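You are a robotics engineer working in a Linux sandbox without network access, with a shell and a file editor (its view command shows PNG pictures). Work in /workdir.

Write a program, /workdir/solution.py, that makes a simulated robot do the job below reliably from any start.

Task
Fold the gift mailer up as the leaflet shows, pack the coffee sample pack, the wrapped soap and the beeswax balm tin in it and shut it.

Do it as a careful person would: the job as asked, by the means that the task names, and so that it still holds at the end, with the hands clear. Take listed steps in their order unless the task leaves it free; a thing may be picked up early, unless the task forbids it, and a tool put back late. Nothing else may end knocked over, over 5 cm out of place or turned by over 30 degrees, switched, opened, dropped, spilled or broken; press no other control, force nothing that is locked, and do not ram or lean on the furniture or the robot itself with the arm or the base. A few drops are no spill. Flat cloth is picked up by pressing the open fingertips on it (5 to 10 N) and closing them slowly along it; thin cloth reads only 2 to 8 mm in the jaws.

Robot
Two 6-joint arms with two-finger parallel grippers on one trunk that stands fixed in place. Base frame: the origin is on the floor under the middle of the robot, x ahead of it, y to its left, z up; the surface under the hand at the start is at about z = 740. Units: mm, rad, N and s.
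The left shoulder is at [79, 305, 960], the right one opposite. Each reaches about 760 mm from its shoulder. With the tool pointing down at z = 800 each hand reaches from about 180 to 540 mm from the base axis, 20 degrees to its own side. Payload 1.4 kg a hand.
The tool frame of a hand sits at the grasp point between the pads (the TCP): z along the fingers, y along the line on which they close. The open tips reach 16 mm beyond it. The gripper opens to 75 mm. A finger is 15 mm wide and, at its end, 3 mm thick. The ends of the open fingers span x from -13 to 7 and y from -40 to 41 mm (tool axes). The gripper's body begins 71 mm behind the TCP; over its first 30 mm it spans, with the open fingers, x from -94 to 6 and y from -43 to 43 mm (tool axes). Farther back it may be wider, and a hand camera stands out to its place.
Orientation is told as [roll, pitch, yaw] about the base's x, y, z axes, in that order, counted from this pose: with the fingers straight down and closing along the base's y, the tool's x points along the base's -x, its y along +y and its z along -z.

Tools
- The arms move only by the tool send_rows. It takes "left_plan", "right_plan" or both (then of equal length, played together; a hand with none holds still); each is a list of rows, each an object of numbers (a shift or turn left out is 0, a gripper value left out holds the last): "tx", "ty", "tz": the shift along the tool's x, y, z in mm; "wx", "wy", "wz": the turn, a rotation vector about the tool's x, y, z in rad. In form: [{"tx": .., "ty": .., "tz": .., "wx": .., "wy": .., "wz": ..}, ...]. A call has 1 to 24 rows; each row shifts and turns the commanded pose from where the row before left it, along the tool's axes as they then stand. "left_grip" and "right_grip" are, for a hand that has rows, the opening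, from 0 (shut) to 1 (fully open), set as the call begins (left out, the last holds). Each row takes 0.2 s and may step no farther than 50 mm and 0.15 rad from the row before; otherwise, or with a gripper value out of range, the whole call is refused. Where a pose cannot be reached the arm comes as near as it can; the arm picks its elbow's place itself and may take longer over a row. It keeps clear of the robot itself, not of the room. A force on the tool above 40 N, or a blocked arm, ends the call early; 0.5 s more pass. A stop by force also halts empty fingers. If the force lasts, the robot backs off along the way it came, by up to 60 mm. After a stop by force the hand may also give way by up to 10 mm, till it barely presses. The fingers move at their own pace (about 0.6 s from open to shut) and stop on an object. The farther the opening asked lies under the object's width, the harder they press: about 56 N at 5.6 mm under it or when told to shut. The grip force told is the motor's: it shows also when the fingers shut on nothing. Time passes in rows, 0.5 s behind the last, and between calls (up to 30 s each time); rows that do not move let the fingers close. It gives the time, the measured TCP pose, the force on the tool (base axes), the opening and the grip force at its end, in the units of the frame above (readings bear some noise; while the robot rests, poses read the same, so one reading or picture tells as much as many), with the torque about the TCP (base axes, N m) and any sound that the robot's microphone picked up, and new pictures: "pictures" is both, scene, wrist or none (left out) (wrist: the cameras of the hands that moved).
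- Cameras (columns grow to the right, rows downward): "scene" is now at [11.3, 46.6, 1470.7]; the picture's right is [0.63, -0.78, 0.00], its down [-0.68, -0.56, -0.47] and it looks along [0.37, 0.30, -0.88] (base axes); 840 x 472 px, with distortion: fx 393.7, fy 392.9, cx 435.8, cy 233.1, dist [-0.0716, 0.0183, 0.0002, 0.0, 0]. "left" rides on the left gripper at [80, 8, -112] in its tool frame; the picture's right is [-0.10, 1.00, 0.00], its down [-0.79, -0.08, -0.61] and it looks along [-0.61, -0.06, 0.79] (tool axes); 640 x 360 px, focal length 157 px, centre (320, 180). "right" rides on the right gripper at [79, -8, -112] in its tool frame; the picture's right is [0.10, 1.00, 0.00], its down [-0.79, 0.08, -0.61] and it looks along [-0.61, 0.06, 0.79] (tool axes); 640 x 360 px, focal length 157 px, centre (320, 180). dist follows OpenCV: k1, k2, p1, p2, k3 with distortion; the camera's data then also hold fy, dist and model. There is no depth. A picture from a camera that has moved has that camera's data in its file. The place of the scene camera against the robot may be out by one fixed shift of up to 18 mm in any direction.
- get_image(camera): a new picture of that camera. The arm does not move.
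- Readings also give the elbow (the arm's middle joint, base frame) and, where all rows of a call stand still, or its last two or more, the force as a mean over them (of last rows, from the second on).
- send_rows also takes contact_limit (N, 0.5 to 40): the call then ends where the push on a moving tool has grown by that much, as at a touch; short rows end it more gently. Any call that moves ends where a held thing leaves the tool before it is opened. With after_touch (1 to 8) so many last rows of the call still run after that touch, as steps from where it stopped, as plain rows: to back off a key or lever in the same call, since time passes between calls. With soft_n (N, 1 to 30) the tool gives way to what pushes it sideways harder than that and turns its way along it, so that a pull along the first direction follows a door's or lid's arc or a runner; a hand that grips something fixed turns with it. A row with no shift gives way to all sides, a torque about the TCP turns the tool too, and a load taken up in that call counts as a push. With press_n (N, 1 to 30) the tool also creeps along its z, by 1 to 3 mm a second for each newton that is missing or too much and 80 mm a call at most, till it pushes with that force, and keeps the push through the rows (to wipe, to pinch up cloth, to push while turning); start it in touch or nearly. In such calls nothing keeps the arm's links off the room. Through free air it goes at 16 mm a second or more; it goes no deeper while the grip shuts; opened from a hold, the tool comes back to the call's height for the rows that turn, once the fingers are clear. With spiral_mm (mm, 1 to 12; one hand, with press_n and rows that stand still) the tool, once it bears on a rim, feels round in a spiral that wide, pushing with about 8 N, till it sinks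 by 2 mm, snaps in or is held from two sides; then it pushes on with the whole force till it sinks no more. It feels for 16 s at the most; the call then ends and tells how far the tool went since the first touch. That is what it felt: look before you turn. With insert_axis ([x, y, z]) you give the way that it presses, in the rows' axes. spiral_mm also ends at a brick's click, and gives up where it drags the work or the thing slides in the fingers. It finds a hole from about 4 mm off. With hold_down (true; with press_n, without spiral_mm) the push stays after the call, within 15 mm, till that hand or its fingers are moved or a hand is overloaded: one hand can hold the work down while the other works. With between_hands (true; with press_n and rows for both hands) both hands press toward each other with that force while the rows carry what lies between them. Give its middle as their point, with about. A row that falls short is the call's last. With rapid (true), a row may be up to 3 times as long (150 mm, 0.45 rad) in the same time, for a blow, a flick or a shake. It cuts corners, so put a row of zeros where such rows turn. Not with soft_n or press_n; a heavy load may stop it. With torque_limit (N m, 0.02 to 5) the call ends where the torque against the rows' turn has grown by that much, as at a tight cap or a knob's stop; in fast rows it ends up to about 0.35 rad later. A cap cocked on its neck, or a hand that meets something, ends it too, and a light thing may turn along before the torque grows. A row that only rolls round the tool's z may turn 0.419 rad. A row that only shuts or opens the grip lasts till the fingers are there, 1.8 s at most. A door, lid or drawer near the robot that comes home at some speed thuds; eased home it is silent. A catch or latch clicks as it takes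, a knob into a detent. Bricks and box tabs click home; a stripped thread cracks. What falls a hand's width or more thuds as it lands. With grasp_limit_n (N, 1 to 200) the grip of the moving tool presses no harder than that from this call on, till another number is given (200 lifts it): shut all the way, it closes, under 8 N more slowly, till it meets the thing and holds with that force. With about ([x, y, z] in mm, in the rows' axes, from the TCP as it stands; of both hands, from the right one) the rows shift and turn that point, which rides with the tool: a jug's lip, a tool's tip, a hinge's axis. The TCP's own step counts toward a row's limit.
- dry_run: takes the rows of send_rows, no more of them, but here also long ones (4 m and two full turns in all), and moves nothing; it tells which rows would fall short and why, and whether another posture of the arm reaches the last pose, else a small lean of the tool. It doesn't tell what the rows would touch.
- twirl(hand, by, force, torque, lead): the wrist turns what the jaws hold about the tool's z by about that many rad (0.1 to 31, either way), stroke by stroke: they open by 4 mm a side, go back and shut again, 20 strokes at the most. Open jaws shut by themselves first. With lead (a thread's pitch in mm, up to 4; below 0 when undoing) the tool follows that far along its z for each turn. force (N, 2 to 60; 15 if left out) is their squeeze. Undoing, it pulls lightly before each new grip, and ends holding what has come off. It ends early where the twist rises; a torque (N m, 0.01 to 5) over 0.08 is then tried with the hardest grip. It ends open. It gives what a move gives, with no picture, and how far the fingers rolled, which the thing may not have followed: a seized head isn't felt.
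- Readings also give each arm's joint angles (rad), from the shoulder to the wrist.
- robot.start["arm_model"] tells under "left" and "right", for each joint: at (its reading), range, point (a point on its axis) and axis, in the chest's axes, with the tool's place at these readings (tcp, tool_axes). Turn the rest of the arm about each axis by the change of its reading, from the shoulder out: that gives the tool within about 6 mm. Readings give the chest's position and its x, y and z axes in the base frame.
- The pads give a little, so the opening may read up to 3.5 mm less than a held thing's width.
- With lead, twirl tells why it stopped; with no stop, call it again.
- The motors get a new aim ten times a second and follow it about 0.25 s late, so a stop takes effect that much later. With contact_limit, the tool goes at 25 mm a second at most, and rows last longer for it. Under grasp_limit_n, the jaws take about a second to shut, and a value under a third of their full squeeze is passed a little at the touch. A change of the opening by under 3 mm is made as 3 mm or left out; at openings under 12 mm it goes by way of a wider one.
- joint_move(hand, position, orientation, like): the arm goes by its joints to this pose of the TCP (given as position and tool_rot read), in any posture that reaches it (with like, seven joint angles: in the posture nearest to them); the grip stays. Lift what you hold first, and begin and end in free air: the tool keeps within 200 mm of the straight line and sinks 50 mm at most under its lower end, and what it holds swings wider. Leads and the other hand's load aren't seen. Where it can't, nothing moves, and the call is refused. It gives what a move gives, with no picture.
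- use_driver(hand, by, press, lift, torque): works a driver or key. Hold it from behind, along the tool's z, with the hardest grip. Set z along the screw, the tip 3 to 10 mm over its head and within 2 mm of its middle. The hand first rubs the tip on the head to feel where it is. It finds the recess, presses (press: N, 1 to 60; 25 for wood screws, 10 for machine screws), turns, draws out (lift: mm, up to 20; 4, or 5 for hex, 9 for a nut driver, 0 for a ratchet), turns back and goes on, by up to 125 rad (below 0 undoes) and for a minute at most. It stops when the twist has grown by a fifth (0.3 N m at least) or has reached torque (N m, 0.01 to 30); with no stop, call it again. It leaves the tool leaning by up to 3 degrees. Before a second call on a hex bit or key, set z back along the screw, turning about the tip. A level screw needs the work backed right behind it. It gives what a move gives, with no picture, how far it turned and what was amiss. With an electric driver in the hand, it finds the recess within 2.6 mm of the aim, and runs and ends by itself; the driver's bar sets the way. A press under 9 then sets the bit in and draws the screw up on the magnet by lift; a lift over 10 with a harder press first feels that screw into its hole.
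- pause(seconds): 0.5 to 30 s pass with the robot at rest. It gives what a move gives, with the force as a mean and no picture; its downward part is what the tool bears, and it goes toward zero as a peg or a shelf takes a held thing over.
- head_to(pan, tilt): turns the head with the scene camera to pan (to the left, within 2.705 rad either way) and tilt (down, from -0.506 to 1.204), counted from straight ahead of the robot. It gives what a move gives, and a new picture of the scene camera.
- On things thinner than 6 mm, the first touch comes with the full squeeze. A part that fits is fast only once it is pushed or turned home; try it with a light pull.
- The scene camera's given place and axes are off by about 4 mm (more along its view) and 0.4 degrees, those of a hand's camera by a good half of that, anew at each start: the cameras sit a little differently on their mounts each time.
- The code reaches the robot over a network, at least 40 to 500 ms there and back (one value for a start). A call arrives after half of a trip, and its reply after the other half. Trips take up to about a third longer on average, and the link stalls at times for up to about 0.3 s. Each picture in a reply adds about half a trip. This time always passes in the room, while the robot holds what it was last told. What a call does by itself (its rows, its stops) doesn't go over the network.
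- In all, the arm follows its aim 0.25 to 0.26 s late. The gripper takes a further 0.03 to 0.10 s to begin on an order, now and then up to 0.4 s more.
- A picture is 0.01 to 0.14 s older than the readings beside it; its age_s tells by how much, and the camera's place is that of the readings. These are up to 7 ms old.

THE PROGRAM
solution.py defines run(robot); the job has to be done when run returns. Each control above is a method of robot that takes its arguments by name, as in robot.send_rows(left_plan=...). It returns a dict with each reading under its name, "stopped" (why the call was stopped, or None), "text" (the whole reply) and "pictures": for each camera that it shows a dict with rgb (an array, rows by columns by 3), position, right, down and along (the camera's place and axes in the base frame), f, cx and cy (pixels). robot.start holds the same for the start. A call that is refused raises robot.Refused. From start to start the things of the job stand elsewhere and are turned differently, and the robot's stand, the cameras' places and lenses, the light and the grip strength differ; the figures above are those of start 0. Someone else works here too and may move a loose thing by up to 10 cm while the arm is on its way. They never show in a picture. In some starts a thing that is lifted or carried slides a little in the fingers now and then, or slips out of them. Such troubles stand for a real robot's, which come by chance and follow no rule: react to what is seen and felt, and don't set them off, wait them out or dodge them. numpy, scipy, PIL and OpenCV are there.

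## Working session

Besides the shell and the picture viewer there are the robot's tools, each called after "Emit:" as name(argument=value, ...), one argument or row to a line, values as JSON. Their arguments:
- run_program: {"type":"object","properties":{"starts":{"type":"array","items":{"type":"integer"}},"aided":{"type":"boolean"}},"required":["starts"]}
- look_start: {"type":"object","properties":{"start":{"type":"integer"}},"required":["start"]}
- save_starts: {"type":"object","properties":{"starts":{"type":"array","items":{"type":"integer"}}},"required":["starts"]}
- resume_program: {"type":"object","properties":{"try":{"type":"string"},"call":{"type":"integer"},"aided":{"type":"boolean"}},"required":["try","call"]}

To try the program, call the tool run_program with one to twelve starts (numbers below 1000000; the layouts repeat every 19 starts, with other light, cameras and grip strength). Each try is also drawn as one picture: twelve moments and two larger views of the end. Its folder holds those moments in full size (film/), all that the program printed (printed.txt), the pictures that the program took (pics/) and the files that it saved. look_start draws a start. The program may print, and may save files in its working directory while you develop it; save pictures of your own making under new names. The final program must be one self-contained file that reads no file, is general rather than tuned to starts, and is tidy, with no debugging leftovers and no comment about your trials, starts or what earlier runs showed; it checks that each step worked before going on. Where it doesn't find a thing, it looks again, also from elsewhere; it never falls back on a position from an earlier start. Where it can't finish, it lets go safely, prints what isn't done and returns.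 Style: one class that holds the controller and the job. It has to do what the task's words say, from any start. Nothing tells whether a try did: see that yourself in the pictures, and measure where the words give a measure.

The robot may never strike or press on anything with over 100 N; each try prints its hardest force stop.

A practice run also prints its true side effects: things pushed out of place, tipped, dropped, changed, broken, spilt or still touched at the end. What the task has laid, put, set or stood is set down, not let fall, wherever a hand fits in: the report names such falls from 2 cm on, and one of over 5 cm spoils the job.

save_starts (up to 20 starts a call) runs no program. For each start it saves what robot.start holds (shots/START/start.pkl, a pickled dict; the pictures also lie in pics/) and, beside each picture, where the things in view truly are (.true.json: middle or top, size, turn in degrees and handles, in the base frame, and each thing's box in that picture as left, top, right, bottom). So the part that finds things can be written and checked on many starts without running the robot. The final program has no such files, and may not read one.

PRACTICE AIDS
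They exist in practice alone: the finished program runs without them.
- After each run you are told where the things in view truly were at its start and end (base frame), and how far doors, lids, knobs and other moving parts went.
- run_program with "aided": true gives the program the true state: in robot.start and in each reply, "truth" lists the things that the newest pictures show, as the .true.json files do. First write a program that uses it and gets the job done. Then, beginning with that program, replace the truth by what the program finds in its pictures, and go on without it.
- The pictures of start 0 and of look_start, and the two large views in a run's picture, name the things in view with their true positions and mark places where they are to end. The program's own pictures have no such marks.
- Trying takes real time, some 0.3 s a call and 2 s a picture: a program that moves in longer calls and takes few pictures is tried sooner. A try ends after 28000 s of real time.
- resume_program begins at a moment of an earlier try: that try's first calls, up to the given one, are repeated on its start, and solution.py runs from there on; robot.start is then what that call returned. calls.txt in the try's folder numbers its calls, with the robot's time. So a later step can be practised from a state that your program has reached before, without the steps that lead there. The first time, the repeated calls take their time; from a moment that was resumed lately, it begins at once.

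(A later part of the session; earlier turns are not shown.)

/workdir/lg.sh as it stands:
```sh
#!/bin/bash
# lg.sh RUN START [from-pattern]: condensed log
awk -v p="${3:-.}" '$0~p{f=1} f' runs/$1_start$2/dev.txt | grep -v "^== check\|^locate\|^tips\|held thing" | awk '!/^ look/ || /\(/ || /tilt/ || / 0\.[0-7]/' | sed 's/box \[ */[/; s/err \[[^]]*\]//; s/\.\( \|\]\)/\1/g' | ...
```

Emit:
run_program(
  starts=[0,11,18,15,17,3],
  aided=true,
)

```text
start 0: the program ran to its end; ended at 1160 s after 777 calls; force stops 0; side effects: none; picture: runs/104_start0/film.png
truly, at the start (base frame, mm): gift mailer middle [357.0, 313.0, 741.0], turned 51.0 degrees; coffee sample pack middle [448.0, -82.0, 756.0], turned -168.0 degrees; gift mailer inside top [354.0, 316.0, 743.0], turned 51.0 degrees; wrapped soap middle [430.0, 3.0, 756.0], turned -168.0 degrees; beeswax balm tin middle [414.0, 74.0, 756.0], turned -168.0 degrees; gift mailer right back ear middle [367.0, 442.0, 741.0], turned to 0.0 degrees (shut 90.0, open 0.0); gift mailer back wall middle [299.0, 361.0, 741.0], turned to -0.0 degrees (shut 90.0, open 0.0); gift mailer right outer wall middle [430.0, 402.0, 741.0], turned to -0.0 degrees (shut 90.0, open 0.0); gift mailer right wall top middle [449.0, 425.0, 741.0], turned to -0.0 degrees (shut 90.0, open 0.0); gift mailer right lid wing middle [302.0, 482.0, 741.0], turned to 0.0 degrees (shut 90.0, open 0.0); gift mailer lid middle [242.0, 408.0, 741.0], turned to -0.0 degrees (shut 90.0, open 0.0); gift mailer right inner wall middle [468.0, 448.0, 741.0], turned to 0.0 degrees (shut 90.0, open 0.0); gift mailer right front ear middle [482.0, 348.0, 741.0], turned to -0.0 degrees (shut 90.0, open 0.0); gift mailer front wall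 middle [415.0, 265.0, 741.0], turned to 0.0 degrees (shut 90.0, open 0.0); gift mailer left back ear middle [233.0, 278.0, 741.0], turned to 0.0 degrees (shut 90.0, open 0.0); gift mailer tuck flap middle [188.0, 453.0, 741.0], turned to -0.0 degrees (shut 90.0, open 0.0)
truly, at the end (base frame, mm): gift mailer left wall top middle [388.0, 347.0, 795.0], turned to 82.1 degrees (shut 90.0, open 0.0); gift mailer left lid wing middle [389.0, 340.0, 775.0], turned to 88.8 degrees (shut 90.0, open 0.0); gift mailer left outer wall middle [388.0, 351.0, 768.0], turned to 89.5 degrees (shut 90.0, open 0.0); gift mailer left inner wall middle [389.0, 344.0, 770.0], turned to 97.1 degrees (shut 90.0, open 0.0); goods board middle [438.0, 0.0, 744.0], turned -170.0 degrees; gift mailer lid middle [399.0, 263.0, 794.0], turned to 88.9 degrees (shut 90.0, open 0.0); gift mailer tuck flap middle [352.0, 257.0, 771.0], turned to 90.6 degrees (shut 90.0, open 0.0); gift mailer front wall middle [349.0, 257.0, 768.0], turned to 89.2 degrees (shut 90.0, open 0.0); gift mailer back wall middle [446.0, 268.0, 768.0], turned to 91.1 degrees (shut 90.0, open 0.0); gift mailer right wall top middle [408.0, 178.0, 795.0], turned to 83.7 degrees (shut 90.0, open 0.0); gift mailer right outer wall middle [408.0, 175.0, 768.0], turned to 89.5 degrees (shut 90.0, open 0.0); gift mailer right lid wing middle [407.0, 186.0, 775.0], turned to 88.7 degrees (shut 90.0, open 0.0); gift mailer right inner wall middle [407.0, 182.0, 770.0], turned to 95.5 degrees (shut 90.0, open 0.0); yellow t-shirt middle [537.0, -285.0, 773.0], its own corners (two of the hem, then the upper outer ends) [[540.0, -351.0, 741.0], [542.0, -295.0, 741.0], [635.0, -257.0, 741.0], [459.0, -343.0, 746.0]], the middle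 of its top edge [543.0, -203.0, 742.0], 20% lying open; checked napkin middle [527.0, 771.0, 765.0], its own corners [[496.0, 774.0, 741.0], [556.0, 698.0, 745.0], [602.0, 774.0, 779.0], [438.0, 803.0, 742.0]], 20% lying open; mailer leaflet middle [707.0, 165.0, 873.0], turned -82.0 degrees
truly, parts that move: gift mailer right back ear turns from 90 (shut) to 0 (open) degrees: 0 at the start, -3.6 to 144.4 on the way, 89.4 at the end; gift mailer back wall turns from 90 (shut) to 0 (open) degrees: -0 at the start, -0 to 137.2 on the way, 91.1 at the end; gift mailer right outer wall turns from 90 (shut) to 0 (open) degrees: -0 at the start, -0 to 90.5 on the way, 89.5 at the end; gift mailer right wall top turns from 90 (shut) to 0 (open) degrees: -0 at the start, -0 to 98.8 on the way, 83.7 at the end; gift mailer right lid wing turns from 90 (shut) to 0 (open) degrees: 0 at the start, -0.8 to 154.7 on the way, 88.7 at the end; gift mailer lid turns from 90 (shut) to 0 (open) degrees: -0 at the start, -2.2 to 91.5 on the way, 88.9 at the end; gift mailer right inner wall turns from 90 (shut) to 0 (open) degrees: 0 at the start, 0 to 108 on the way, 95.5 at the end; gift mailer right front ear turns from 90 (shut) to 0 (open) degrees: -0 at the start, -13.8 to 159.8 on the way, 89.4 at the end
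DONE 777 1159.4 {'make room': 3, 'put the board back': 3}

start 11: the program ran to its end; ended at 128 s after 76 calls; force stops 0; side effects: none; picture: runs/104_start11/film.png
truly, at the start (base frame, mm): gift mailer middle [392.0, 343.0, 741.0], turned -86.0 degrees; coffee sample pack middle [495.0, -70.0, 756.0], turned 128.0 degrees; gift mailer inside top [396.0, 343.0, 743.0], turned -86.0 degrees; wrapped soap middle [563.0, -17.0, 756.0], turned 128.0 degrees; beeswax balm tin middle [621.0, 28.0, 756.0], turned 128.0 degrees; gift mailer right front ear middle [325.0, 232.0, 741.0], turned to -0.0 degrees (shut 90.0, open 0.0); gift mailer front wall middle [317.0, 338.0, 741.0], turned to 0.0 degrees (shut 90.0, open 0.0); gift mailer right outer wall middle [399.0, 228.0, 741.0], turned to -0.0 degrees (shut 90.0, open 0.0); gift mailer right wall top middle [401.0, 198.0, 741.0], turned to -0.0 degrees (shut 90.0, open 0.0); gift mailer right inner wall middle [403.0, 169.0, 741.0], turned to 0.0 degrees (shut 90.0, open 0.0); gift mailer left front ear middle [311.0, 444.0, 741.0], turned to -0.0 degrees (shut 90.0, open 0.0); gift mailer right back ear middle [472.0, 242.0, 741.0], turned to 0.0 degrees (shut 90.0, open 0.0); gift mailer back wall middle [467.0, 347.0, 741.0], turned to -0.0 degrees (shut 90.0, open 0.0); gift mailer left outer wall middle [385.0, 457.0, 741.0], turned to -0.0 degrees (shut 90.0, open 0.0); gift mailer left wall top middle [383.0, 487.0, 741.0], turned to -0.0 degrees (shut 90.0, open 0.0); gift mailer left back ear middle [459.0, 453.0, 741.0], turned to 0.0 degrees (shut 90.0, open 0.0)
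truly, at the end (base frame, mm): gift mailer middle [392.0, 343.0, 741.0], turned -86.0 degrees; coffee sample pack middle [513.0, -94.0, 756.0], turned 128.0 degrees; gift mailer inside top [396.0, 343.0, 743.0], turned -86.0 degrees; wrapped soap middle [582.0, -41.0, 756.0], turned 128.0 degrees; beeswax balm tin middle [639.0, 4.0, 756.0], turned 128.0 degrees; gift mailer left outer wall middle [385.0, 457.0, 741.0], turned to -0.0 degrees (shut 90.0, open 0.0); gift mailer left front ear middle [311.0, 444.0, 741.0], turned to -0.0 degrees (shut 90.0, open 0.0); gift mailer left wall top middle [383.0, 487.0, 741.0], turned to -0.0 degrees (shut 90.0, open 0.0); gift mailer left inner wall middle [381.0, 516.0, 741.0], turned to -0.0 degrees (shut 90.0, open 0.0); gift mailer left back ear middle [459.0, 453.0, 741.0], turned to 0.0 degrees (shut 90.0, open 0.0); gift mailer front wall middle [317.0, 338.0, 741.0], turned to 0.0 degrees (shut 90.0, open 0.0); gift mailer back wall middle [467.0, 347.0, 741.0], turned to -0.0 degrees (shut 90.0, open 0.0); gift mailer left lid wing middle [535.0, 448.0, 741.0], turned to 0.0 degrees (shut 90.0, open 0.0); gift mailer lid middle [541.0, 352.0, 741.0], turned to -0.0 degrees (shut 90.0, open 0.0); goods board middle [572.0, -48.0, 744.0], turned 128.0 degrees; gift mailer right front ear middle [325.0, 232.0, 741.0], turned to -0.0 degrees (shut 90.0, open 0.0)
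truly, parts that move: gift mailer right front ear turns from 90 (shut) to 0 (open) degrees: -0 at the start, -0 to -0 on the way, -0 at the end; gift mailer front wall turns from 90 (shut) to 0 (open) degrees: 0 at the start, 0 to 0 on the way, 0 at the end; gift mailer right outer wall turns from 90 (shut) to 0 (open) degrees: -0 at the start, -0 to -0 on the way, -0 at the end; gift mailer right wall top turns from 90 (shut) to 0 (open) degrees: -0 at the start, -0 to -0 on the way, -0 at the end; gift mailer right inner wall turns from 90 (shut) to 0 (open) degrees: 0 at the start, 0 to 0 on the way, 0 at the end; gift mailer left front ear turns from 90 (shut) to 0 (open) degrees: -0 at the start, -0 to -0 on the way, -0 at the end; gift mailer right back ear turns from 90 (shut) to 0 (open) degrees: 0 at the start, 0 to 0 on the way, 0 at the end; gift mailer back wall turns from 90 (shut) to 0 (open) degrees: -0 at the start, -0 to -0 on the way, -0 at the end
Could not make room this time: the right hand cannot reach [684.  49. 920.].
Could not make room this time: the right hand cannot reach [684.  50. 919.].
Could not make room this time: the right hand cannot reach [685.  50. 919.].
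Could not make room this time: the right hand cannot reach [682.  50. 919.].
Could not make room this time: the right hand cannot reach [682.  50. 919.].
NOT DONE six tries to make room have failed

start 18: the program ran to its end; ended at 1286 s after 879 calls; force stops 0; side effects: parcel board was pushed out of place; picture: runs/104_start18/film.png
truly, at the start (base frame, mm): gift mailer middle [274.0, 232.0, 741.0], turned -5.0 degrees; coffee sample pack middle [279.0, -133.0, 756.0], turned 152.0 degrees; gift mailer inside top [275.0, 236.0, 743.0], turned -5.0 degrees; wrapped soap middle [319.0, -56.0, 756.0], turned 152.0 degrees; beeswax balm tin middle [353.0, 9.0, 756.0], turned 152.0 degrees; gift mailer back wall middle [281.0, 307.0, 741.0], turned to -0.0 degrees (shut 90.0, open 0.0); goods board middle [314.0, -66.0, 744.0], turned 152.0 degrees; gift mailer right back ear middle [386.0, 297.0, 741.0], turned to 0.0 degrees (shut 90.0, open 0.0); gift mailer lid middle [287.0, 381.0, 741.0], turned to -0.0 degrees (shut 90.0, open 0.0); gift mailer right outer wall middle [389.0, 222.0, 741.0], turned to -0.0 degrees (shut 90.0, open 0.0); gift mailer front wall middle [268.0, 157.0, 741.0], turned to 0.0 degrees (shut 90.0, open 0.0); gift mailer left back ear middle [175.0, 314.0, 741.0], turned to 0.0 degrees (shut 90.0, open 0.0); gift mailer left outer wall middle [160.0, 241.0, 741.0], turned to -0.0 degrees (shut 90.0, open 0.0); gift mailer right lid wing middle [382.0, 373.0, 741.0], turned to 0.0 degrees (shut 90.0, open 0.0); gift mailer right wall top middle [419.0, 220.0, 741.0], turned to -0.0 degrees (shut 90.0, open 0.0); gift mailer right front ear middle [374.0, 149.0, 741.0], turned to -0.0 degrees (shut 90.0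, open 0.0)
truly, at the end (base frame, mm): gift mailer left wall top middle [413.0, 302.0, 794.0], turned to 95.0 degrees (shut 90.0, open 0.0); gift mailer left outer wall middle [413.0, 306.0, 768.0], turned to 89.5 degrees (shut 90.0, open 0.0); goods board middle [343.0, -172.0, 744.0], turned 153.0 degrees; gift mailer left lid wing middle [414.0, 293.0, 774.0], turned to 91.8 degrees (shut 90.0, open 0.0); gift mailer left inner wall middle [413.0, 298.0, 768.0], turned to 84.2 degrees (shut 90.0, open 0.0); gift mailer right wall top middle [424.0, 132.0, 795.0], turned to 80.7 degrees (shut 90.0, open 0.0); gift mailer right outer wall middle [424.0, 129.0, 768.0], turned to 89.5 degrees (shut 90.0, open 0.0); gift mailer lid middle [419.0, 217.0, 793.0], turned to 91.1 degrees (shut 90.0, open 0.0); gift mailer right inner wall middle [423.0, 136.0, 770.0], turned to 98.5 degrees (shut 90.0, open 0.0); gift mailer right lid wing middle [424.0, 140.0, 774.0], turned to 88.8 degrees (shut 90.0, open 0.0); gift mailer front wall middle [369.0, 214.0, 768.0], turned to 89.3 degrees (shut 90.0, open 0.0); yellow t-shirt middle [487.0, -335.0, 773.0], its own corners (two of the hem, then the upper outer ends) [[490.0, -401.0, 741.0], [492.0, -345.0, 741.0], [585.0, -307.0, 741.0], [409.0, -393.0, 746.0]], the middle of its top edge [493.0, -253.0, 742.0], 20% lying open; checked napkin middle [477.0, 721.0, 765.0], its own corners [[446.0, 724.0, 741.0], [506.0, 648.0, 745.0], [552.0, 724.0, 779.0], [388.0, 753.0, 742.0]], 20% lying open; mailer leaflet middle [686.0, 236.0, 873.0], turned -109.0 degrees
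truly, parts that move: gift mailer back wall turns from 90 (shut) to 0 (open) degrees: -0 at the start, -0 to 137.1 on the way, 91.2 at the end; gift mailer right back ear turns from 90 (shut) to 0 (open) degrees: 0 at the start, -3.6 to 139.3 on the way, 89.4 at the end; gift mailer lid turns from 90 (shut) to 0 (open) degrees: -0 at the start, -0.3 to 91.5 on the way, 91.1 at the end; gift mailer right outer wall turns from 90 (shut) to 0 (open) degrees: -0 at the start, -0 to 90.5 on the way, 89.5 at the end; gift mailer front wall turns from 90 (shut) to 0 (open) degrees: 0 at the start, -0.1 to 141.5 on the way, 89.3 at the end; gift mailer left back ear turns from 90 (shut) to 0 (open) degrees: 0 at the start, -1.1 to 149.6 on the way, 89.4 at the end; gift mailer left outer wall turns from 90 (shut) to 0 (open) degrees: -0 at the start, -0 to 90.5 on the way, 89.5 at the end; gift mailer right lid wing turns from 90 (shut) to 0 (open) degrees: 0 at the start, -1.1 to 153.7 on the way, 88.8 at the end
Could not pack the wrapped soap this time: the wrapped soap is not in the fingers.
NOT DONE six tries to put the board back have failed

start 15: the program ran to its end; ended at 1417 s after 944 calls; force stops 2, the hardest at 40 N; side effects: none; picture: runs/104_start15/film.png
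truly, at the start (base frame, mm): gift mailer middle [347.0, 152.0, 741.0], turned -101.0 degrees; coffee sample pack middle [457.0, -180.0, 756.0], turned -83.0 degrees; gift mailer inside top [351.0, 151.0, 743.0], turned -101.0 degrees; wrapped soap middle [371.0, -191.0, 756.0], turned -83.0 degrees; beeswax balm tin middle [298.0, -200.0, 756.0], turned -83.0 degrees; gift mailer right front ear middle [254.0, 62.0, 741.0], turned to -0.0 degrees (shut 90.0, open 0.0); gift mailer right outer wall middle [324.0, 39.0, 741.0], turned to -0.0 degrees (shut 90.0, open 0.0); gift mailer front wall middle [273.0, 167.0, 741.0], turned to 0.0 degrees (shut 90.0, open 0.0); gift mailer right wall top middle [319.0, 10.0, 741.0], turned to -0.0 degrees (shut 90.0, open 0.0); goods board middle [383.0, -190.0, 744.0], turned -83.0 degrees; gift mailer right inner wall middle [313.0, -18.0, 741.0], turned to 0.0 degrees (shut 90.0, open 0.0); gift mailer right back ear middle [399.0, 34.0, 741.0], turned to 0.0 degrees (shut 90.0, open 0.0); gift mailer back wall middle [421.0, 138.0, 741.0], turned to -0.0 degrees (shut 90.0, open 0.0); gift mailer left front ear middle [294.0, 270.0, 741.0], turned to -0.0 degrees (shut 90.0, open 0.0); gift mailer left outer wall middle [369.0, 265.0, 741.0], turned to -0.0 degrees (shut 90.0, open 0.0); gift mailer right lid wing middle [475.0, 29.0, 741.0], turned to 0.0 degrees (shut 90.0, open 0.0)
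truly, at the end (base frame, mm): gift mailer middle [420.0, 83.0, 741.0], turned -86.0 degrees; coffee sample pack middle [427.0, 130.0, 751.0], turned -87.0 degrees; gift mailer inside top [424.0, 83.0, 743.0], turned -86.0 degrees; wrapped soap middle [432.0, 31.0, 751.0], turned -174.0 degrees; beeswax balm tin middle [399.0, 70.0, 751.0], turned -169.0 degrees; gift mailer right lid wing middle [454.0, 6.0, 842.0], turned to 83.3 degrees (shut 90.0, open 0.0); gift mailer tuck flap middle [445.0, 85.0, 899.0], turned to 63.9 degrees (shut 90.0, open 0.0); gift mailer right wall top middle [426.0, -2.0, 795.0], turned to 84.4 degrees (shut 90.0, open 0.0); gift mailer lid middle [467.0, 87.0, 842.0], turned to 1.2 degrees (shut 90.0, open 0.0); gift mailer right outer wall middle [426.0, -5.0, 768.0], turned to 89.5 degrees (shut 90.0, open 0.0); gift mailer right inner wall middle [426.0, 2.0, 769.0], turned to 94.8 degrees (shut 90.0, open 0.0); gift mailer front wall middle [371.0, 79.0, 768.0], turned to 90.5 degrees (shut 90.0, open 0.0); goods board middle [383.0, -190.0, 744.0], turned -83.0 degrees; gift mailer left lid wing middle [442.0, 167.0, 842.0], turned to 76.1 degrees (shut 90.0, open 0.0); gift mailer back wall middle [468.0, 87.0, 768.0], turned to 90.3 degrees (shut 90.0, open 0.0); gift mailer left wall top middle [413.0, 168.0, 795.0], turned to 80.8 degrees (shut 90.0, open 0.0)
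truly, parts that move: gift mailer right front ear turns from 90 (shut) to 0 (open) degrees: -0 at the start, -6.1 to 148.3 on the way, 89.4 at the end; gift mailer right outer wall turns from 90 (shut) to 0 (open) degrees: -0 at the start, -0 to 90.5 on the way, 89.5 at the end; gift mailer front wall turns from 90 (shut) to 0 (open) degrees: 0 at the start, 0 to 139 on the way, 90.5 at the end; gift mailer right wall top turns from 90 (shut) to 0 (open) degrees: -0 at the start, -0 to 98.9 on the way, 84.4 at the end; gift mailer right inner wall turns from 90 (shut) to 0 (open) degrees: 0 at the start, 0 to 107.3 on the way, 94.8 at the end; gift mailer right back ear turns from 90 (shut) to 0 (open) degrees: 0 at the start, -5.5 to 137.2 on the way, 89.4 at the end; gift mailer back wall turns from 90 (shut) to 0 (open) degrees: -0 at the start, -0 to 138.4 on the way, 90.3 at the end; gift mailer left front ear turns from 90 (shut) to 0 (open) degrees: -0 at the start, -6.1 to 157.2 on the way, 89.4 at the end
Could not raise the walls this time: the front wall does not fold over.
Could not raise the walls this time: the front wall does not fold over.
Could not raise the walls this time: the front wall does not fold over.
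Could not pack the wrapped soap this time: the wrapped soap has been moved.
Could not fold in the left wing this time: an arm was stopped.
Could not fold in the left wing this time: an arm was stopped.
Could not fold in the left wing this time: an arm was stopped.
Could not fold in the left wing this time: an arm was stopped.
Could not fold in the left wing this time: an arm was stopped.
Could not fold in the left wing this time: an arm was stopped.
NOT DONE six tries to fold in the left wing have failed

start 17: the program ran to its end; ended at 1114 s after 675 calls; force stops 1, the hardest at 40 N; side effects: none; picture: runs/104_start17/film.png
truly, at the start (base frame, mm): gift mailer middle [367.0, 133.0, 741.0], turned -81.0 degrees; coffee sample pack middle [437.0, -128.0, 756.0], turned -81.0 degrees; gift mailer inside top [371.0, 134.0, 743.0], turned -81.0 degrees; wrapped soap middle [351.0, -141.0, 756.0], turned -81.0 degrees; beeswax balm tin middle [279.0, -152.0, 756.0], turned -81.0 degrees; goods board middle [363.0, -139.0, 744.0], turned -81.0 degrees; gift mailer front wall middle [293.0, 122.0, 741.0], turned to 0.0 degrees (shut 90.0, open 0.0); gift mailer right inner wall middle [393.0, -39.0, 741.0], turned to 0.0 degrees (shut 90.0, open 0.0); gift mailer right front ear middle [310.0, 17.0, 741.0], turned to -0.0 degrees (shut 90.0, open 0.0); gift mailer right wall top middle [389.0, -10.0, 741.0], turned to -0.0 degrees (shut 90.0, open 0.0); gift mailer left front ear middle [278.0, 227.0, 741.0], turned to -0.0 degrees (shut 90.0, open 0.0); gift mailer right outer wall middle [384.0, 19.0, 741.0], turned to -0.0 degrees (shut 90.0, open 0.0); gift mailer left outer wall middle [349.0, 247.0, 741.0], turned to -0.0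 degrees (shut 90.0, open 0.0); gift mailer left wall top middle [345.0, 276.0, 741.0], turned to -0.0 degrees (shut 90.0, open 0.0); gift mailer back wall middle [442.0, 144.0, 741.0], turned to -0.0 degrees (shut 90.0, open 0.0); gift mailer right back ear middle [456.0, 39.0, 741.0], turned to 0.0 degrees (shut 90.0, open 0.0)
truly, at the end (base frame, mm): gift mailer inside top [402.0, 93.0, 743.0], turned -86.0 degrees; gift mailer right wall top middle [405.0, 7.0, 795.0], turned to 83.4 degrees (shut 90.0, open 0.0); gift mailer right lid wing middle [405.0, 15.0, 773.0], turned to 88.8 degrees (shut 90.0, open 0.0); gift mailer right outer wall middle [405.0, 4.0, 768.0], turned to 89.5 degrees (shut 90.0, open 0.0); gift mailer right inner wall middle [404.0, 11.0, 770.0], turned to 95.7 degrees (shut 90.0, open 0.0); gift mailer lid middle [399.0, 92.0, 792.0], turned to 91.4 degrees (shut 90.0, open 0.0); goods board middle [363.0, -139.0, 744.0], turned -81.0 degrees; gift mailer front wall middle [349.0, 89.0, 768.0], turned to 89.2 degrees (shut 90.0, open 0.0); gift mailer back wall middle [447.0, 96.0, 768.0], turned to 91.3 degrees (shut 90.0, open 0.0); gift mailer left wall top middle [392.0, 177.0, 795.0], turned to 81.3 degrees (shut 90.0, open 0.0); gift mailer left inner wall middle [392.0, 174.0, 770.0], turned to 97.9 degrees (shut 90.0, open 0.0); gift mailer left outer wall middle [392.0, 181.0, 768.0], turned to 89.5 degrees (shut 90.0, open 0.0); checked napkin middle [527.0, 671.0, 765.0], its own corners [[496.0, 674.0, 741.0], [556.0, 598.0, 745.0], [602.0, 674.0, 779.0], [438.0, 703.0, 742.0]], 20% lying open; mailer leaflet middle [719.0, 18.0, 873.0], turned -86.0 degrees; yellow t-shirt middle [537.0, -385.0, 773.0], its own corners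 (two of the hem, then the upper outer ends) [[540.0, -451.0, 741.0], [542.0, -395.0, 741.0], [635.0, -357.0, 741.0], [459.0, -443.0, 746.0]], the middle of its top edge [543.0, -303.0, 742.0], 20% lying open
truly, parts that move: gift mailer front wall turns from 90 (shut) to 0 (open) degrees: 0 at the start, 0 to 140.2 on the way, 89.2 at the end; gift mailer right inner wall turns from 90 (shut) to 0 (open) degrees: 0 at the start, 0 to 106.8 on the way, 95.7 at the end; gift mailer right front ear turns from 90 (shut) to 0 (open) degrees: -0 at the start, -7.8 to 147.1 on the way, 89.4 at the end; gift mailer right wall top turns from 90 (shut) to 0 (open) degrees: -0 at the start, -0 to 98.6 on the way, 83.4 at the end; gift mailer left front ear turns from 90 (shut) to 0 (open) degrees: -0 at the start, -7.8 to 157.2 on the way, 89.4 at the end; gift mailer right outer wall turns from 90 (shut) to 0 (open) degrees: -0 at the start, -0 to 90.5 on the way, 89.5 at the end; gift mailer left outer wall turns from 90 (shut) to 0 (open) degrees: -0 at the start, -0 to 90.5 on the way, 89.5 at the end; gift mailer left wall top turns from 90 (shut) to 0 (open) degrees: -0 at the start, -0 to 96.7 on the way, 81.3 at the end
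Could not pack the beeswax balm tin this time: the beeswax balm tin has been moved.
DONE 675 1113.1 {'pack the beeswax balm tin': 2, 'crease the tuck flap': 2}

start 3: the program ran to its end; ended at 1051 s after 670 calls; force stops 0; side effects: none; picture: runs/104_start3/film.png
truly, at the start (base frame, mm): gift mailer middle [430.0, 204.0, 741.0], turned 165.0 degrees; coffee sample pack middle [562.0, -87.0, 756.0], turned -76.0 degrees; gift mailer inside top [429.0, 200.0, 743.0], turned 165.0 degrees; wrapped soap middle [477.0, -108.0, 756.0], turned -76.0 degrees; beeswax balm tin middle [407.0, -126.0, 756.0], turned -76.0 degrees; gift mailer right back ear middle [309.0, 159.0, 741.0], turned to 0.0 degrees (shut 90.0, open 0.0); gift mailer right outer wall middle [319.0, 233.0, 741.0], turned to -0.0 degrees (shut 90.0, open 0.0); gift mailer back wall middle [411.0, 131.0, 741.0], turned to -0.0 degrees (shut 90.0, open 0.0); gift mailer right wall top middle [290.0, 241.0, 741.0], turned to -0.0 degrees (shut 90.0, open 0.0); gift mailer right lid wing middle [300.0, 83.0, 741.0], turned to 0.0 degrees (shut 90.0, open 0.0); gift mailer right inner wall middle [262.0, 248.0, 741.0], turned to -0.0 degrees (shut 90.0, open 0.0); gift mailer lid middle [393.0, 60.0, 741.0], turned to -0.0 degrees (shut 90.0, open 0.0); gift mailer right front ear middle [346.0, 303.0, 741.0], turned to -0.0 degrees (shut 90.0, open 0.0); gift mailer front wall middle [449.0, 277.0, 741.0], turned to 0.0 degrees (shut 90.0, open 0.0); gift mailer left back ear middle [514.0, 106.0, 741.0], turned to 0.0 degrees (shut 90.0, open 0.0); gift mailer left outer wall middle [541.0, 175.0, 741.0], turned to -0.0 degrees (shut 90.0, open 0.0)
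truly, at the end (base frame, mm): gift mailer inside top [408.0, 92.0, 743.0], turned -85.0 degrees; gift mailer right wall top middle [411.0, 7.0, 795.0], turned to 83.2 degrees (shut 90.0, open 0.0); gift mailer right lid wing middle [412.0, 15.0, 773.0], turned to 88.8 degrees (shut 90.0, open 0.0); gift mailer right outer wall middle [412.0, 4.0, 768.0], turned to 89.5 degrees (shut 90.0, open 0.0); gift mailer right inner wall middle [411.0, 11.0, 770.0], turned to 96.0 degrees (shut 90.0, open 0.0); gift mailer lid middle [404.0, 92.0, 792.0], turned to 91.5 degrees (shut 90.0, open 0.0); gift mailer front wall middle [355.0, 87.0, 768.0], turned to 89.2 degrees (shut 90.0, open 0.0); gift mailer tuck flap middle [357.0, 88.0, 767.0], turned to 88.0 degrees (shut 90.0, open 0.0); goods board middle [489.0, -105.0, 744.0], turned -76.0 degrees; gift mailer back wall middle [452.0, 96.0, 768.0], turned to 91.2 degrees (shut 90.0, open 0.0); gift mailer left wall top middle [396.0, 177.0, 794.0], turned to 94.6 degrees (shut 90.0, open 0.0); gift mailer left lid wing middle [398.0, 169.0, 773.0], turned to 88.8 degrees (shut 90.0, open 0.0); gift mailer left inner wall middle [396.0, 173.0, 768.0], turned to 84.6 degrees (shut 90.0, open 0.0); gift mailer left outer wall middle [396.0, 180.0, 768.0], turned to 89.5 degrees (shut 90.0, open 0.0); yellow t-shirt middle [637.0, -335.0, 773.0], its own corners (two of the hem, then the upper outer ends) [[640.0, -401.0, 741.0], [642.0, -345.0, 741.0], [735.0, -307.0, 741.0], [559.0, -393.0, 746.0]], the middle of its top edge [643.0, -253.0, 742.0], 20% lying open
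truly, parts that move: gift mailer right back ear turns from 90 (shut) to 0 (open) degrees: 0 at the start, -3.7 to 141 on the way, 89.4 at the end; gift mailer right outer wall turns from 90 (shut) to 0 (open) degrees: -0 at the start, -0 to 90.5 on the way, 89.5 at the end; gift mailer back wall turns from 90 (shut) to 0 (open) degrees: -0 at the start, -0 to 137.2 on the way, 91.2 at the end; gift mailer right wall top turns from 90 (shut) to 0 (open) degrees: -0 at the start, -0 to 99.1 on the way, 83.2 at the end; gift mailer right lid wing turns from 90 (shut) to 0 (open) degrees: 0 at the start, -1 to 151.8 on the way, 88.8 at the end; gift mailer right inner wall turns from 90 (shut) to 0 (open) degrees: -0 at the start, -0 to 107.5 on the way, 96 at the end; gift mailer lid turns from 90 (shut) to 0 (open) degrees: -0 at the start, -1.2 to 91.5 on the way, 91.5 at the end; gift mailer right front ear turns from 90 (shut) to 0 (open) degrees: -0 at the start, -11.6 to 155.2 on the way, 89.4 at the end
DONE 670 1050.1 {'prise up the front wall': 2}
```

```bash
cd /workdir; ./lg.sh 104 15 "pack the wrapped" 190 | head -42; echo ....; awk '/-- raise the walls/{f=1} /-- fold in the right ears/{f=0} f' runs/104_start15/dev.txt | grep -v "== check" | cut -c1-170
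```

```text
-- pack the wrapped soap
Could not pack the wrapped soap this time: the wrapped soap has been moved.
 survey 616 0.95 [406 87 -86] fw=90 bw=90 tf=25 lwt=81(91) row=90 rwt=84 riw=95 
-- pack the wrapped soap
grip right 36 [273.5 29.3 8.4] 35.5 23.1
 look 638 r s 0.96 [406 87 -86] lwt=81(90)
 survey 650 0.95 [406 87 -86] fw=90 bw=90 tf=25 lwt=81(90) row=90 rwt=84 riw=95 
-- pack the beeswax balm tin
grip right 36 [ 284.9 -130.8 8.7] 37.7 22.0
 look 674 r s 0.92 [406 87 -86] lwt=81(90)
 survey 686 0.94 [406 87 -86] fw=90 bw=90 tf=25 lwt=81(90) row=90 rwt=84 riw=95 
-- fold in the right wing
 look 688 l 0.99 [406 87 -86] lwt=81(90)
 look 699 r 0.99 [402 88 -86] lwt=81(90)
wing True
 survey 727 0.96 [402 87 -86] fw=90 bw=91 tf=25 lwt=81(89) rlw=90(85) row=90 rwt=84 riw=95 
-- crease the tuck flap
 look 729 l 0.99 [402 87 -86] lwt=81(89) rlw=90(86)
 look 739 r 1.00 [396 88 -86] lwt=81(89) rlw=90(86)
tuck True
 survey 764 0.97 [395 89 -86] fw=90 bw=91 tf=78 lwt=81(89) rlw=90(86) row=90 rwt=84 riw=95 
-- fold in the left wing
 look 767 l 0.90 [395 89 -86] lwt=81(88) rlw=90(86)
 survey 779 0.96 [406 84 -87] fw=91 bw=91 tf=77 lwt=81(88) rlw=90(86) row=90 rwt=84 riw=95 
 look 781 r 0.97 [406 85 -86] lwt=81(88) rlw=90(86)
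 look 790 l 0.89 [406 85 -87] lwt=81(88) rlw=90(86)
!! 801 ['stopped in row 1 (right hand): the arm was blocked; the commanded pose is now the measured one']
!! 804 ['stopped in row 2 (right hand): the arm was blocked; the commanded pose is now the measured one']
!! 806 ['stopped in row 2 (right hand): the arm was blocked; the commanded pose is now the measured one']
wing True
!! 810 ['stopped in row 1 (right hand): the arm was blocked; the commanded pose is now the measured one']
!! 811 ['stopped in row 2 (right hand): the arm was blocked; the commanded pose is now the measured one']
Could not fold in the left wing this time: an arm was stopped.
 survey 822 0.97 [415 88 -82] fw=91 bw=90 tf=73 llw=75 lwt=81(88) rlw=90(86) row=90 rwt=84 riw=95 
-- fold in the left wing
 look 824 r 0.97 [415 88 -82] lwt=81(88) rlw=90(86)
!! 830 ['stopped in row 10 (right hand): the arm was blocked; the commanded pose is now the measured one']
 look 835 l 0.86 [419 87 -83] tf=71(75) lwt=81(88) rlw=90(86)
!! 841 ['stopped in row 1 (right hand): the arm was blocked; the commanded pose is now the measured one']
!! 844 ['stopped in row 2 (right hand): the arm was blocked; the commanded pose is now the measured one']
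!! 845 ['stopped in row 7 (right hand): the arm was blocked; the commanded pose is now the measured one']
Could not fold in the left wing this time: an arm was stopped.
....
-- raise the walls
 look 63 l 1.00 box [358. 177.   1.] err [-1.   0.6  0.4] 
 look 67 r 1.00 box [358. 177.   1.] err [-1.1  2.1  0.1] 
Could not raise the walls this time: the front wall does not fold over.
 survey 95 0.98 box [359. 185.   3.] err [-0.4  1.8  0.4] fw=47 tf=25 
-- raise the walls
 look 97 l 0.99 box [359. 185.   3.] err [-0.9  1.5  0.8] 
 look 101 r 0.99 box [359. 185.   3.] err [-1.   2.3  0.3] 
Could not raise the walls this time: the front wall does not fold over.
 survey 125 0.99 box [359. 189.   4.] err [-0.9  2.8  0.8] fw=51 tf=25 
-- raise the walls
 look 127 l 1.00 box [359. 189.   4.] err [-1.4  2.3  0.9] 
 look 131 r 0.99 box [359. 189.   4.] err [-1.5  3.   0.4] 
Could not raise the walls this time: the front wall does not fold over.
 survey 152 0.98 box [360. 186.   3.] err [-0.4  3.   0.8] fw=36 tf=25 
-- raise the walls
 look 154 l 1.00 box [360. 186.   3.] err [-1.1  2.6  1.1] 
 look 158 r 1.00 box [360. 186.   3.] err [-1.1  3.3  0.5] 
 look 176 l 0.99 box [360. 186.   3.] err [-1.3  0.6  0.8] lfe=-2(-6) rfe=-2(-6)
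 survey 198 0.99 box [358. 198.   5.] err [0.6 3.  0.4] fw=83 bw=79 tf=25 
```

```bash
cd /workdir && ./lg.sh 104 18 "put the board" 150 | sed 's/fw=.*//' | head -30; n=$(grep -B1 -m1 "put the board" runs/104_start18/dev.txt | head -1 | awk '{print $3}'); echo $n; awk -v n=$n '$1>n && $1<n+75' runs/104_start18/trace.txt | cut -c1-120 | awk 'NR%2'
```

```text
-- put the board back
 look 692 l r 0.98 lwt=95(86) liw=84(102)
 survey 719 0.99 
-- put the board back
 look 724 l r 0.98 lwt=95(86) liw=84(102)
 survey 751 0.99 
-- put the board back
 look 756 l r 0.98 lwt=95(87) liw=84(102)
 survey 783 0.99 
-- put the board back
 look 788 l r 0.98 lwt=95(87) liw=84(102)
 survey 815 0.99 
-- put the board back
 look 820 l r 0.98 lwt=95(87) liw=84(102)
 survey 847 0.99 
-- put the board back
 look 852 l r 0.98 l=91(94) lwt=95(87) liw=84(101)
 survey 879 0.99 
-- put the board back
NOT DONE six tries to put the board back have failed
687
688 l [-442. -157.  256.] r [ 612. -221.  265.] 0.0 30.5 [1.0, 1.3, 0.0] [1.7, -1.8, 1.7]
693 l [-442. -158.  255.] r [ 612. -221.  265.] 0.0 30.5 [0.6, 0.2, -2.0] [0.5, -1.3, 1.2]
695 l [-442. -158.  254.] r [121. -10.  25.] 0.0 71.9 [1.4, 0.1, 0.7] [-0.8, -0.1, 1.0]
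697 l [-442. -158.  254.] r [127. -14.   3.] 0.0 71.9 [0.7, 0.8, 0.5] [-2.4, -1.9, 3.9]
699 l [-442. -159.  254.] r [100.  -6.   2.] 0.0 71.9 [-0.5, 1.4, 0.1] [-6.1, -4.9, 2.5]
701 l [-442. -159.  254.] r [88. -3.  3.] 0.0 71.9 [1.0, 1.0, -0.4] [-5.6, -5.0, 2.1]
703 l [-442. -158.  254.] r [72.  0.  5.] 0.0 72.0 [1.3, 1.0, 1.4] [0.2, -0.2, 0.6]
705 l [-442. -159.  254.] r [58.  1.  4.] 0.0 71.9 [0.9, 0.7, 1.8] [-5.5, -6.9, 1.8]
707 l [-442. -159.  254.] r [45.  0.  4.] 0.0 72.0 [1.4, 0.9, 1.5] [-4.5, -4.3, 1.2]
709 l [-442. -159.  254.] r [31.  1.  5.] 0.0 72.0 [1.2, 1.4, 1.5] [2.0, 1.1, -0.1]
711 l [-442. -159.  254.] r [19. -0.  5.] 0.0 72.0 [0.6, 0.6, 0.8] [-1.8, -1.2, 1.2]
713 l [-442. -159.  254.] r [10. -1.  5.] 0.0 72.0 [0.4, 1.6, 0.1] [-2.9, -6.0, 3.9]
715 l [-442. -159.  254.] r [-8.  2.  7.] 0.0 72.0 [1.0, 0.8, 0.3] [-0.7, -2.0, 1.1]
717 l [-442. -159.  254.] r [  6.  -3. 179.] 0.0 71.9 [0.1, 0.7, 0.8] [6.4, 6.6, 2.6]
720 l [-325. -167.  255.] r [ 729. -231.  265.] 0.0 71.9 [-0.9, -2.6, -2.2] [2.2, -2.5, 1.7]
725 l [-329. -166.  255.] r [ 726. -236.  266.] 0.0 71.9 [-0.1, 0.6, 0.4] [2.4, -1.9, 1.6]
727 l [-329. -166.  255.] r [ 529. -183.   24.] 0.0 71.9 [1.5, 1.0, 1.2] [0.0, 1.0, 1.2]
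729 l [-329. -166.  255.] r [ 528. -183.   21.] 0.0 71.9 [1.1, 0.2, 0.6] [-0.5, 0.4, 0.2]
731 l [-328. -166.  255.] r [ 515. -173.   13.] 0.0 71.9 [0.5, 1.1, 1.0] [-0.2, -0.6, -1.1]
733 l [-328. -166.  255.] r [ 501. -165.   13.] 0.0 71.9 [0.9, 0.6, 0.5] [-1.9, -1.5, 0.8]
735 l [-328. -166.  255.] r [ 487. -159.   11.] 0.0 71.9 [1.7, 1.1, 0.6] [-1.4, -0.8, 0.0]
737 l [-328. -166.  255.] r [ 475. -150.   11.] 0.0 71.9 [1.1, 0.9, 0.7] [-0.8, -1.2, 0.6]
739 l [-328. -166.  255.] r [ 462. -143.   12.] 0.0 71.9 [0.1, 0.3, 0.7] [-1.8, -0.9, 1.4]
741 l [-328. -166.  255.] r [ 450. -135.   12.] 0.0 71.9 [0.4, 0.3, 0.7] [-1.4, -0.4, 0.0]
743 l [-329. -166.  255.] r [ 437. -130.   10.] 0.0 71.9 [-0.2, 0.4, 0.5] [-0.6, -1.6, -1.5]
745 l [-328. -166.  255.] r [ 426. -124.    9.] 0.0 71.9 [0.1, 1.4, 0.9] [-0.3, -1.8, -1.9]
747 l [-328. -166.  255.] r [ 436. -132.  189.] 0.0 71.9 [0.8, 1.3, 1.3] [0.4, 0.2, -2.5]
750 l [-223.  -35.  237.] r [287. -65. 237.] 0.0 71.9 [-4.5, -2.1, -3.0] [-4.9, -4.1, -2.8]
754 l [-223.  -40.  235.] r [285. -65. 239.] 0.0 71.9 [-2.5, -0.7, -1.0] [-0.7, -1.7, -0.9]
758 l [-328. -168.  255.] r [ 529. -181.   69.] 0.0 71.9 [0.9, 1.0, 0.9] [-0.2, -1.0, 2.7]
760 l [-328. -168.  255.] r [ 528. -184.   21.] 0.0 71.9 [2.1, 1.2, -1.0] [-1.1, 1.6, 0.2]
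```

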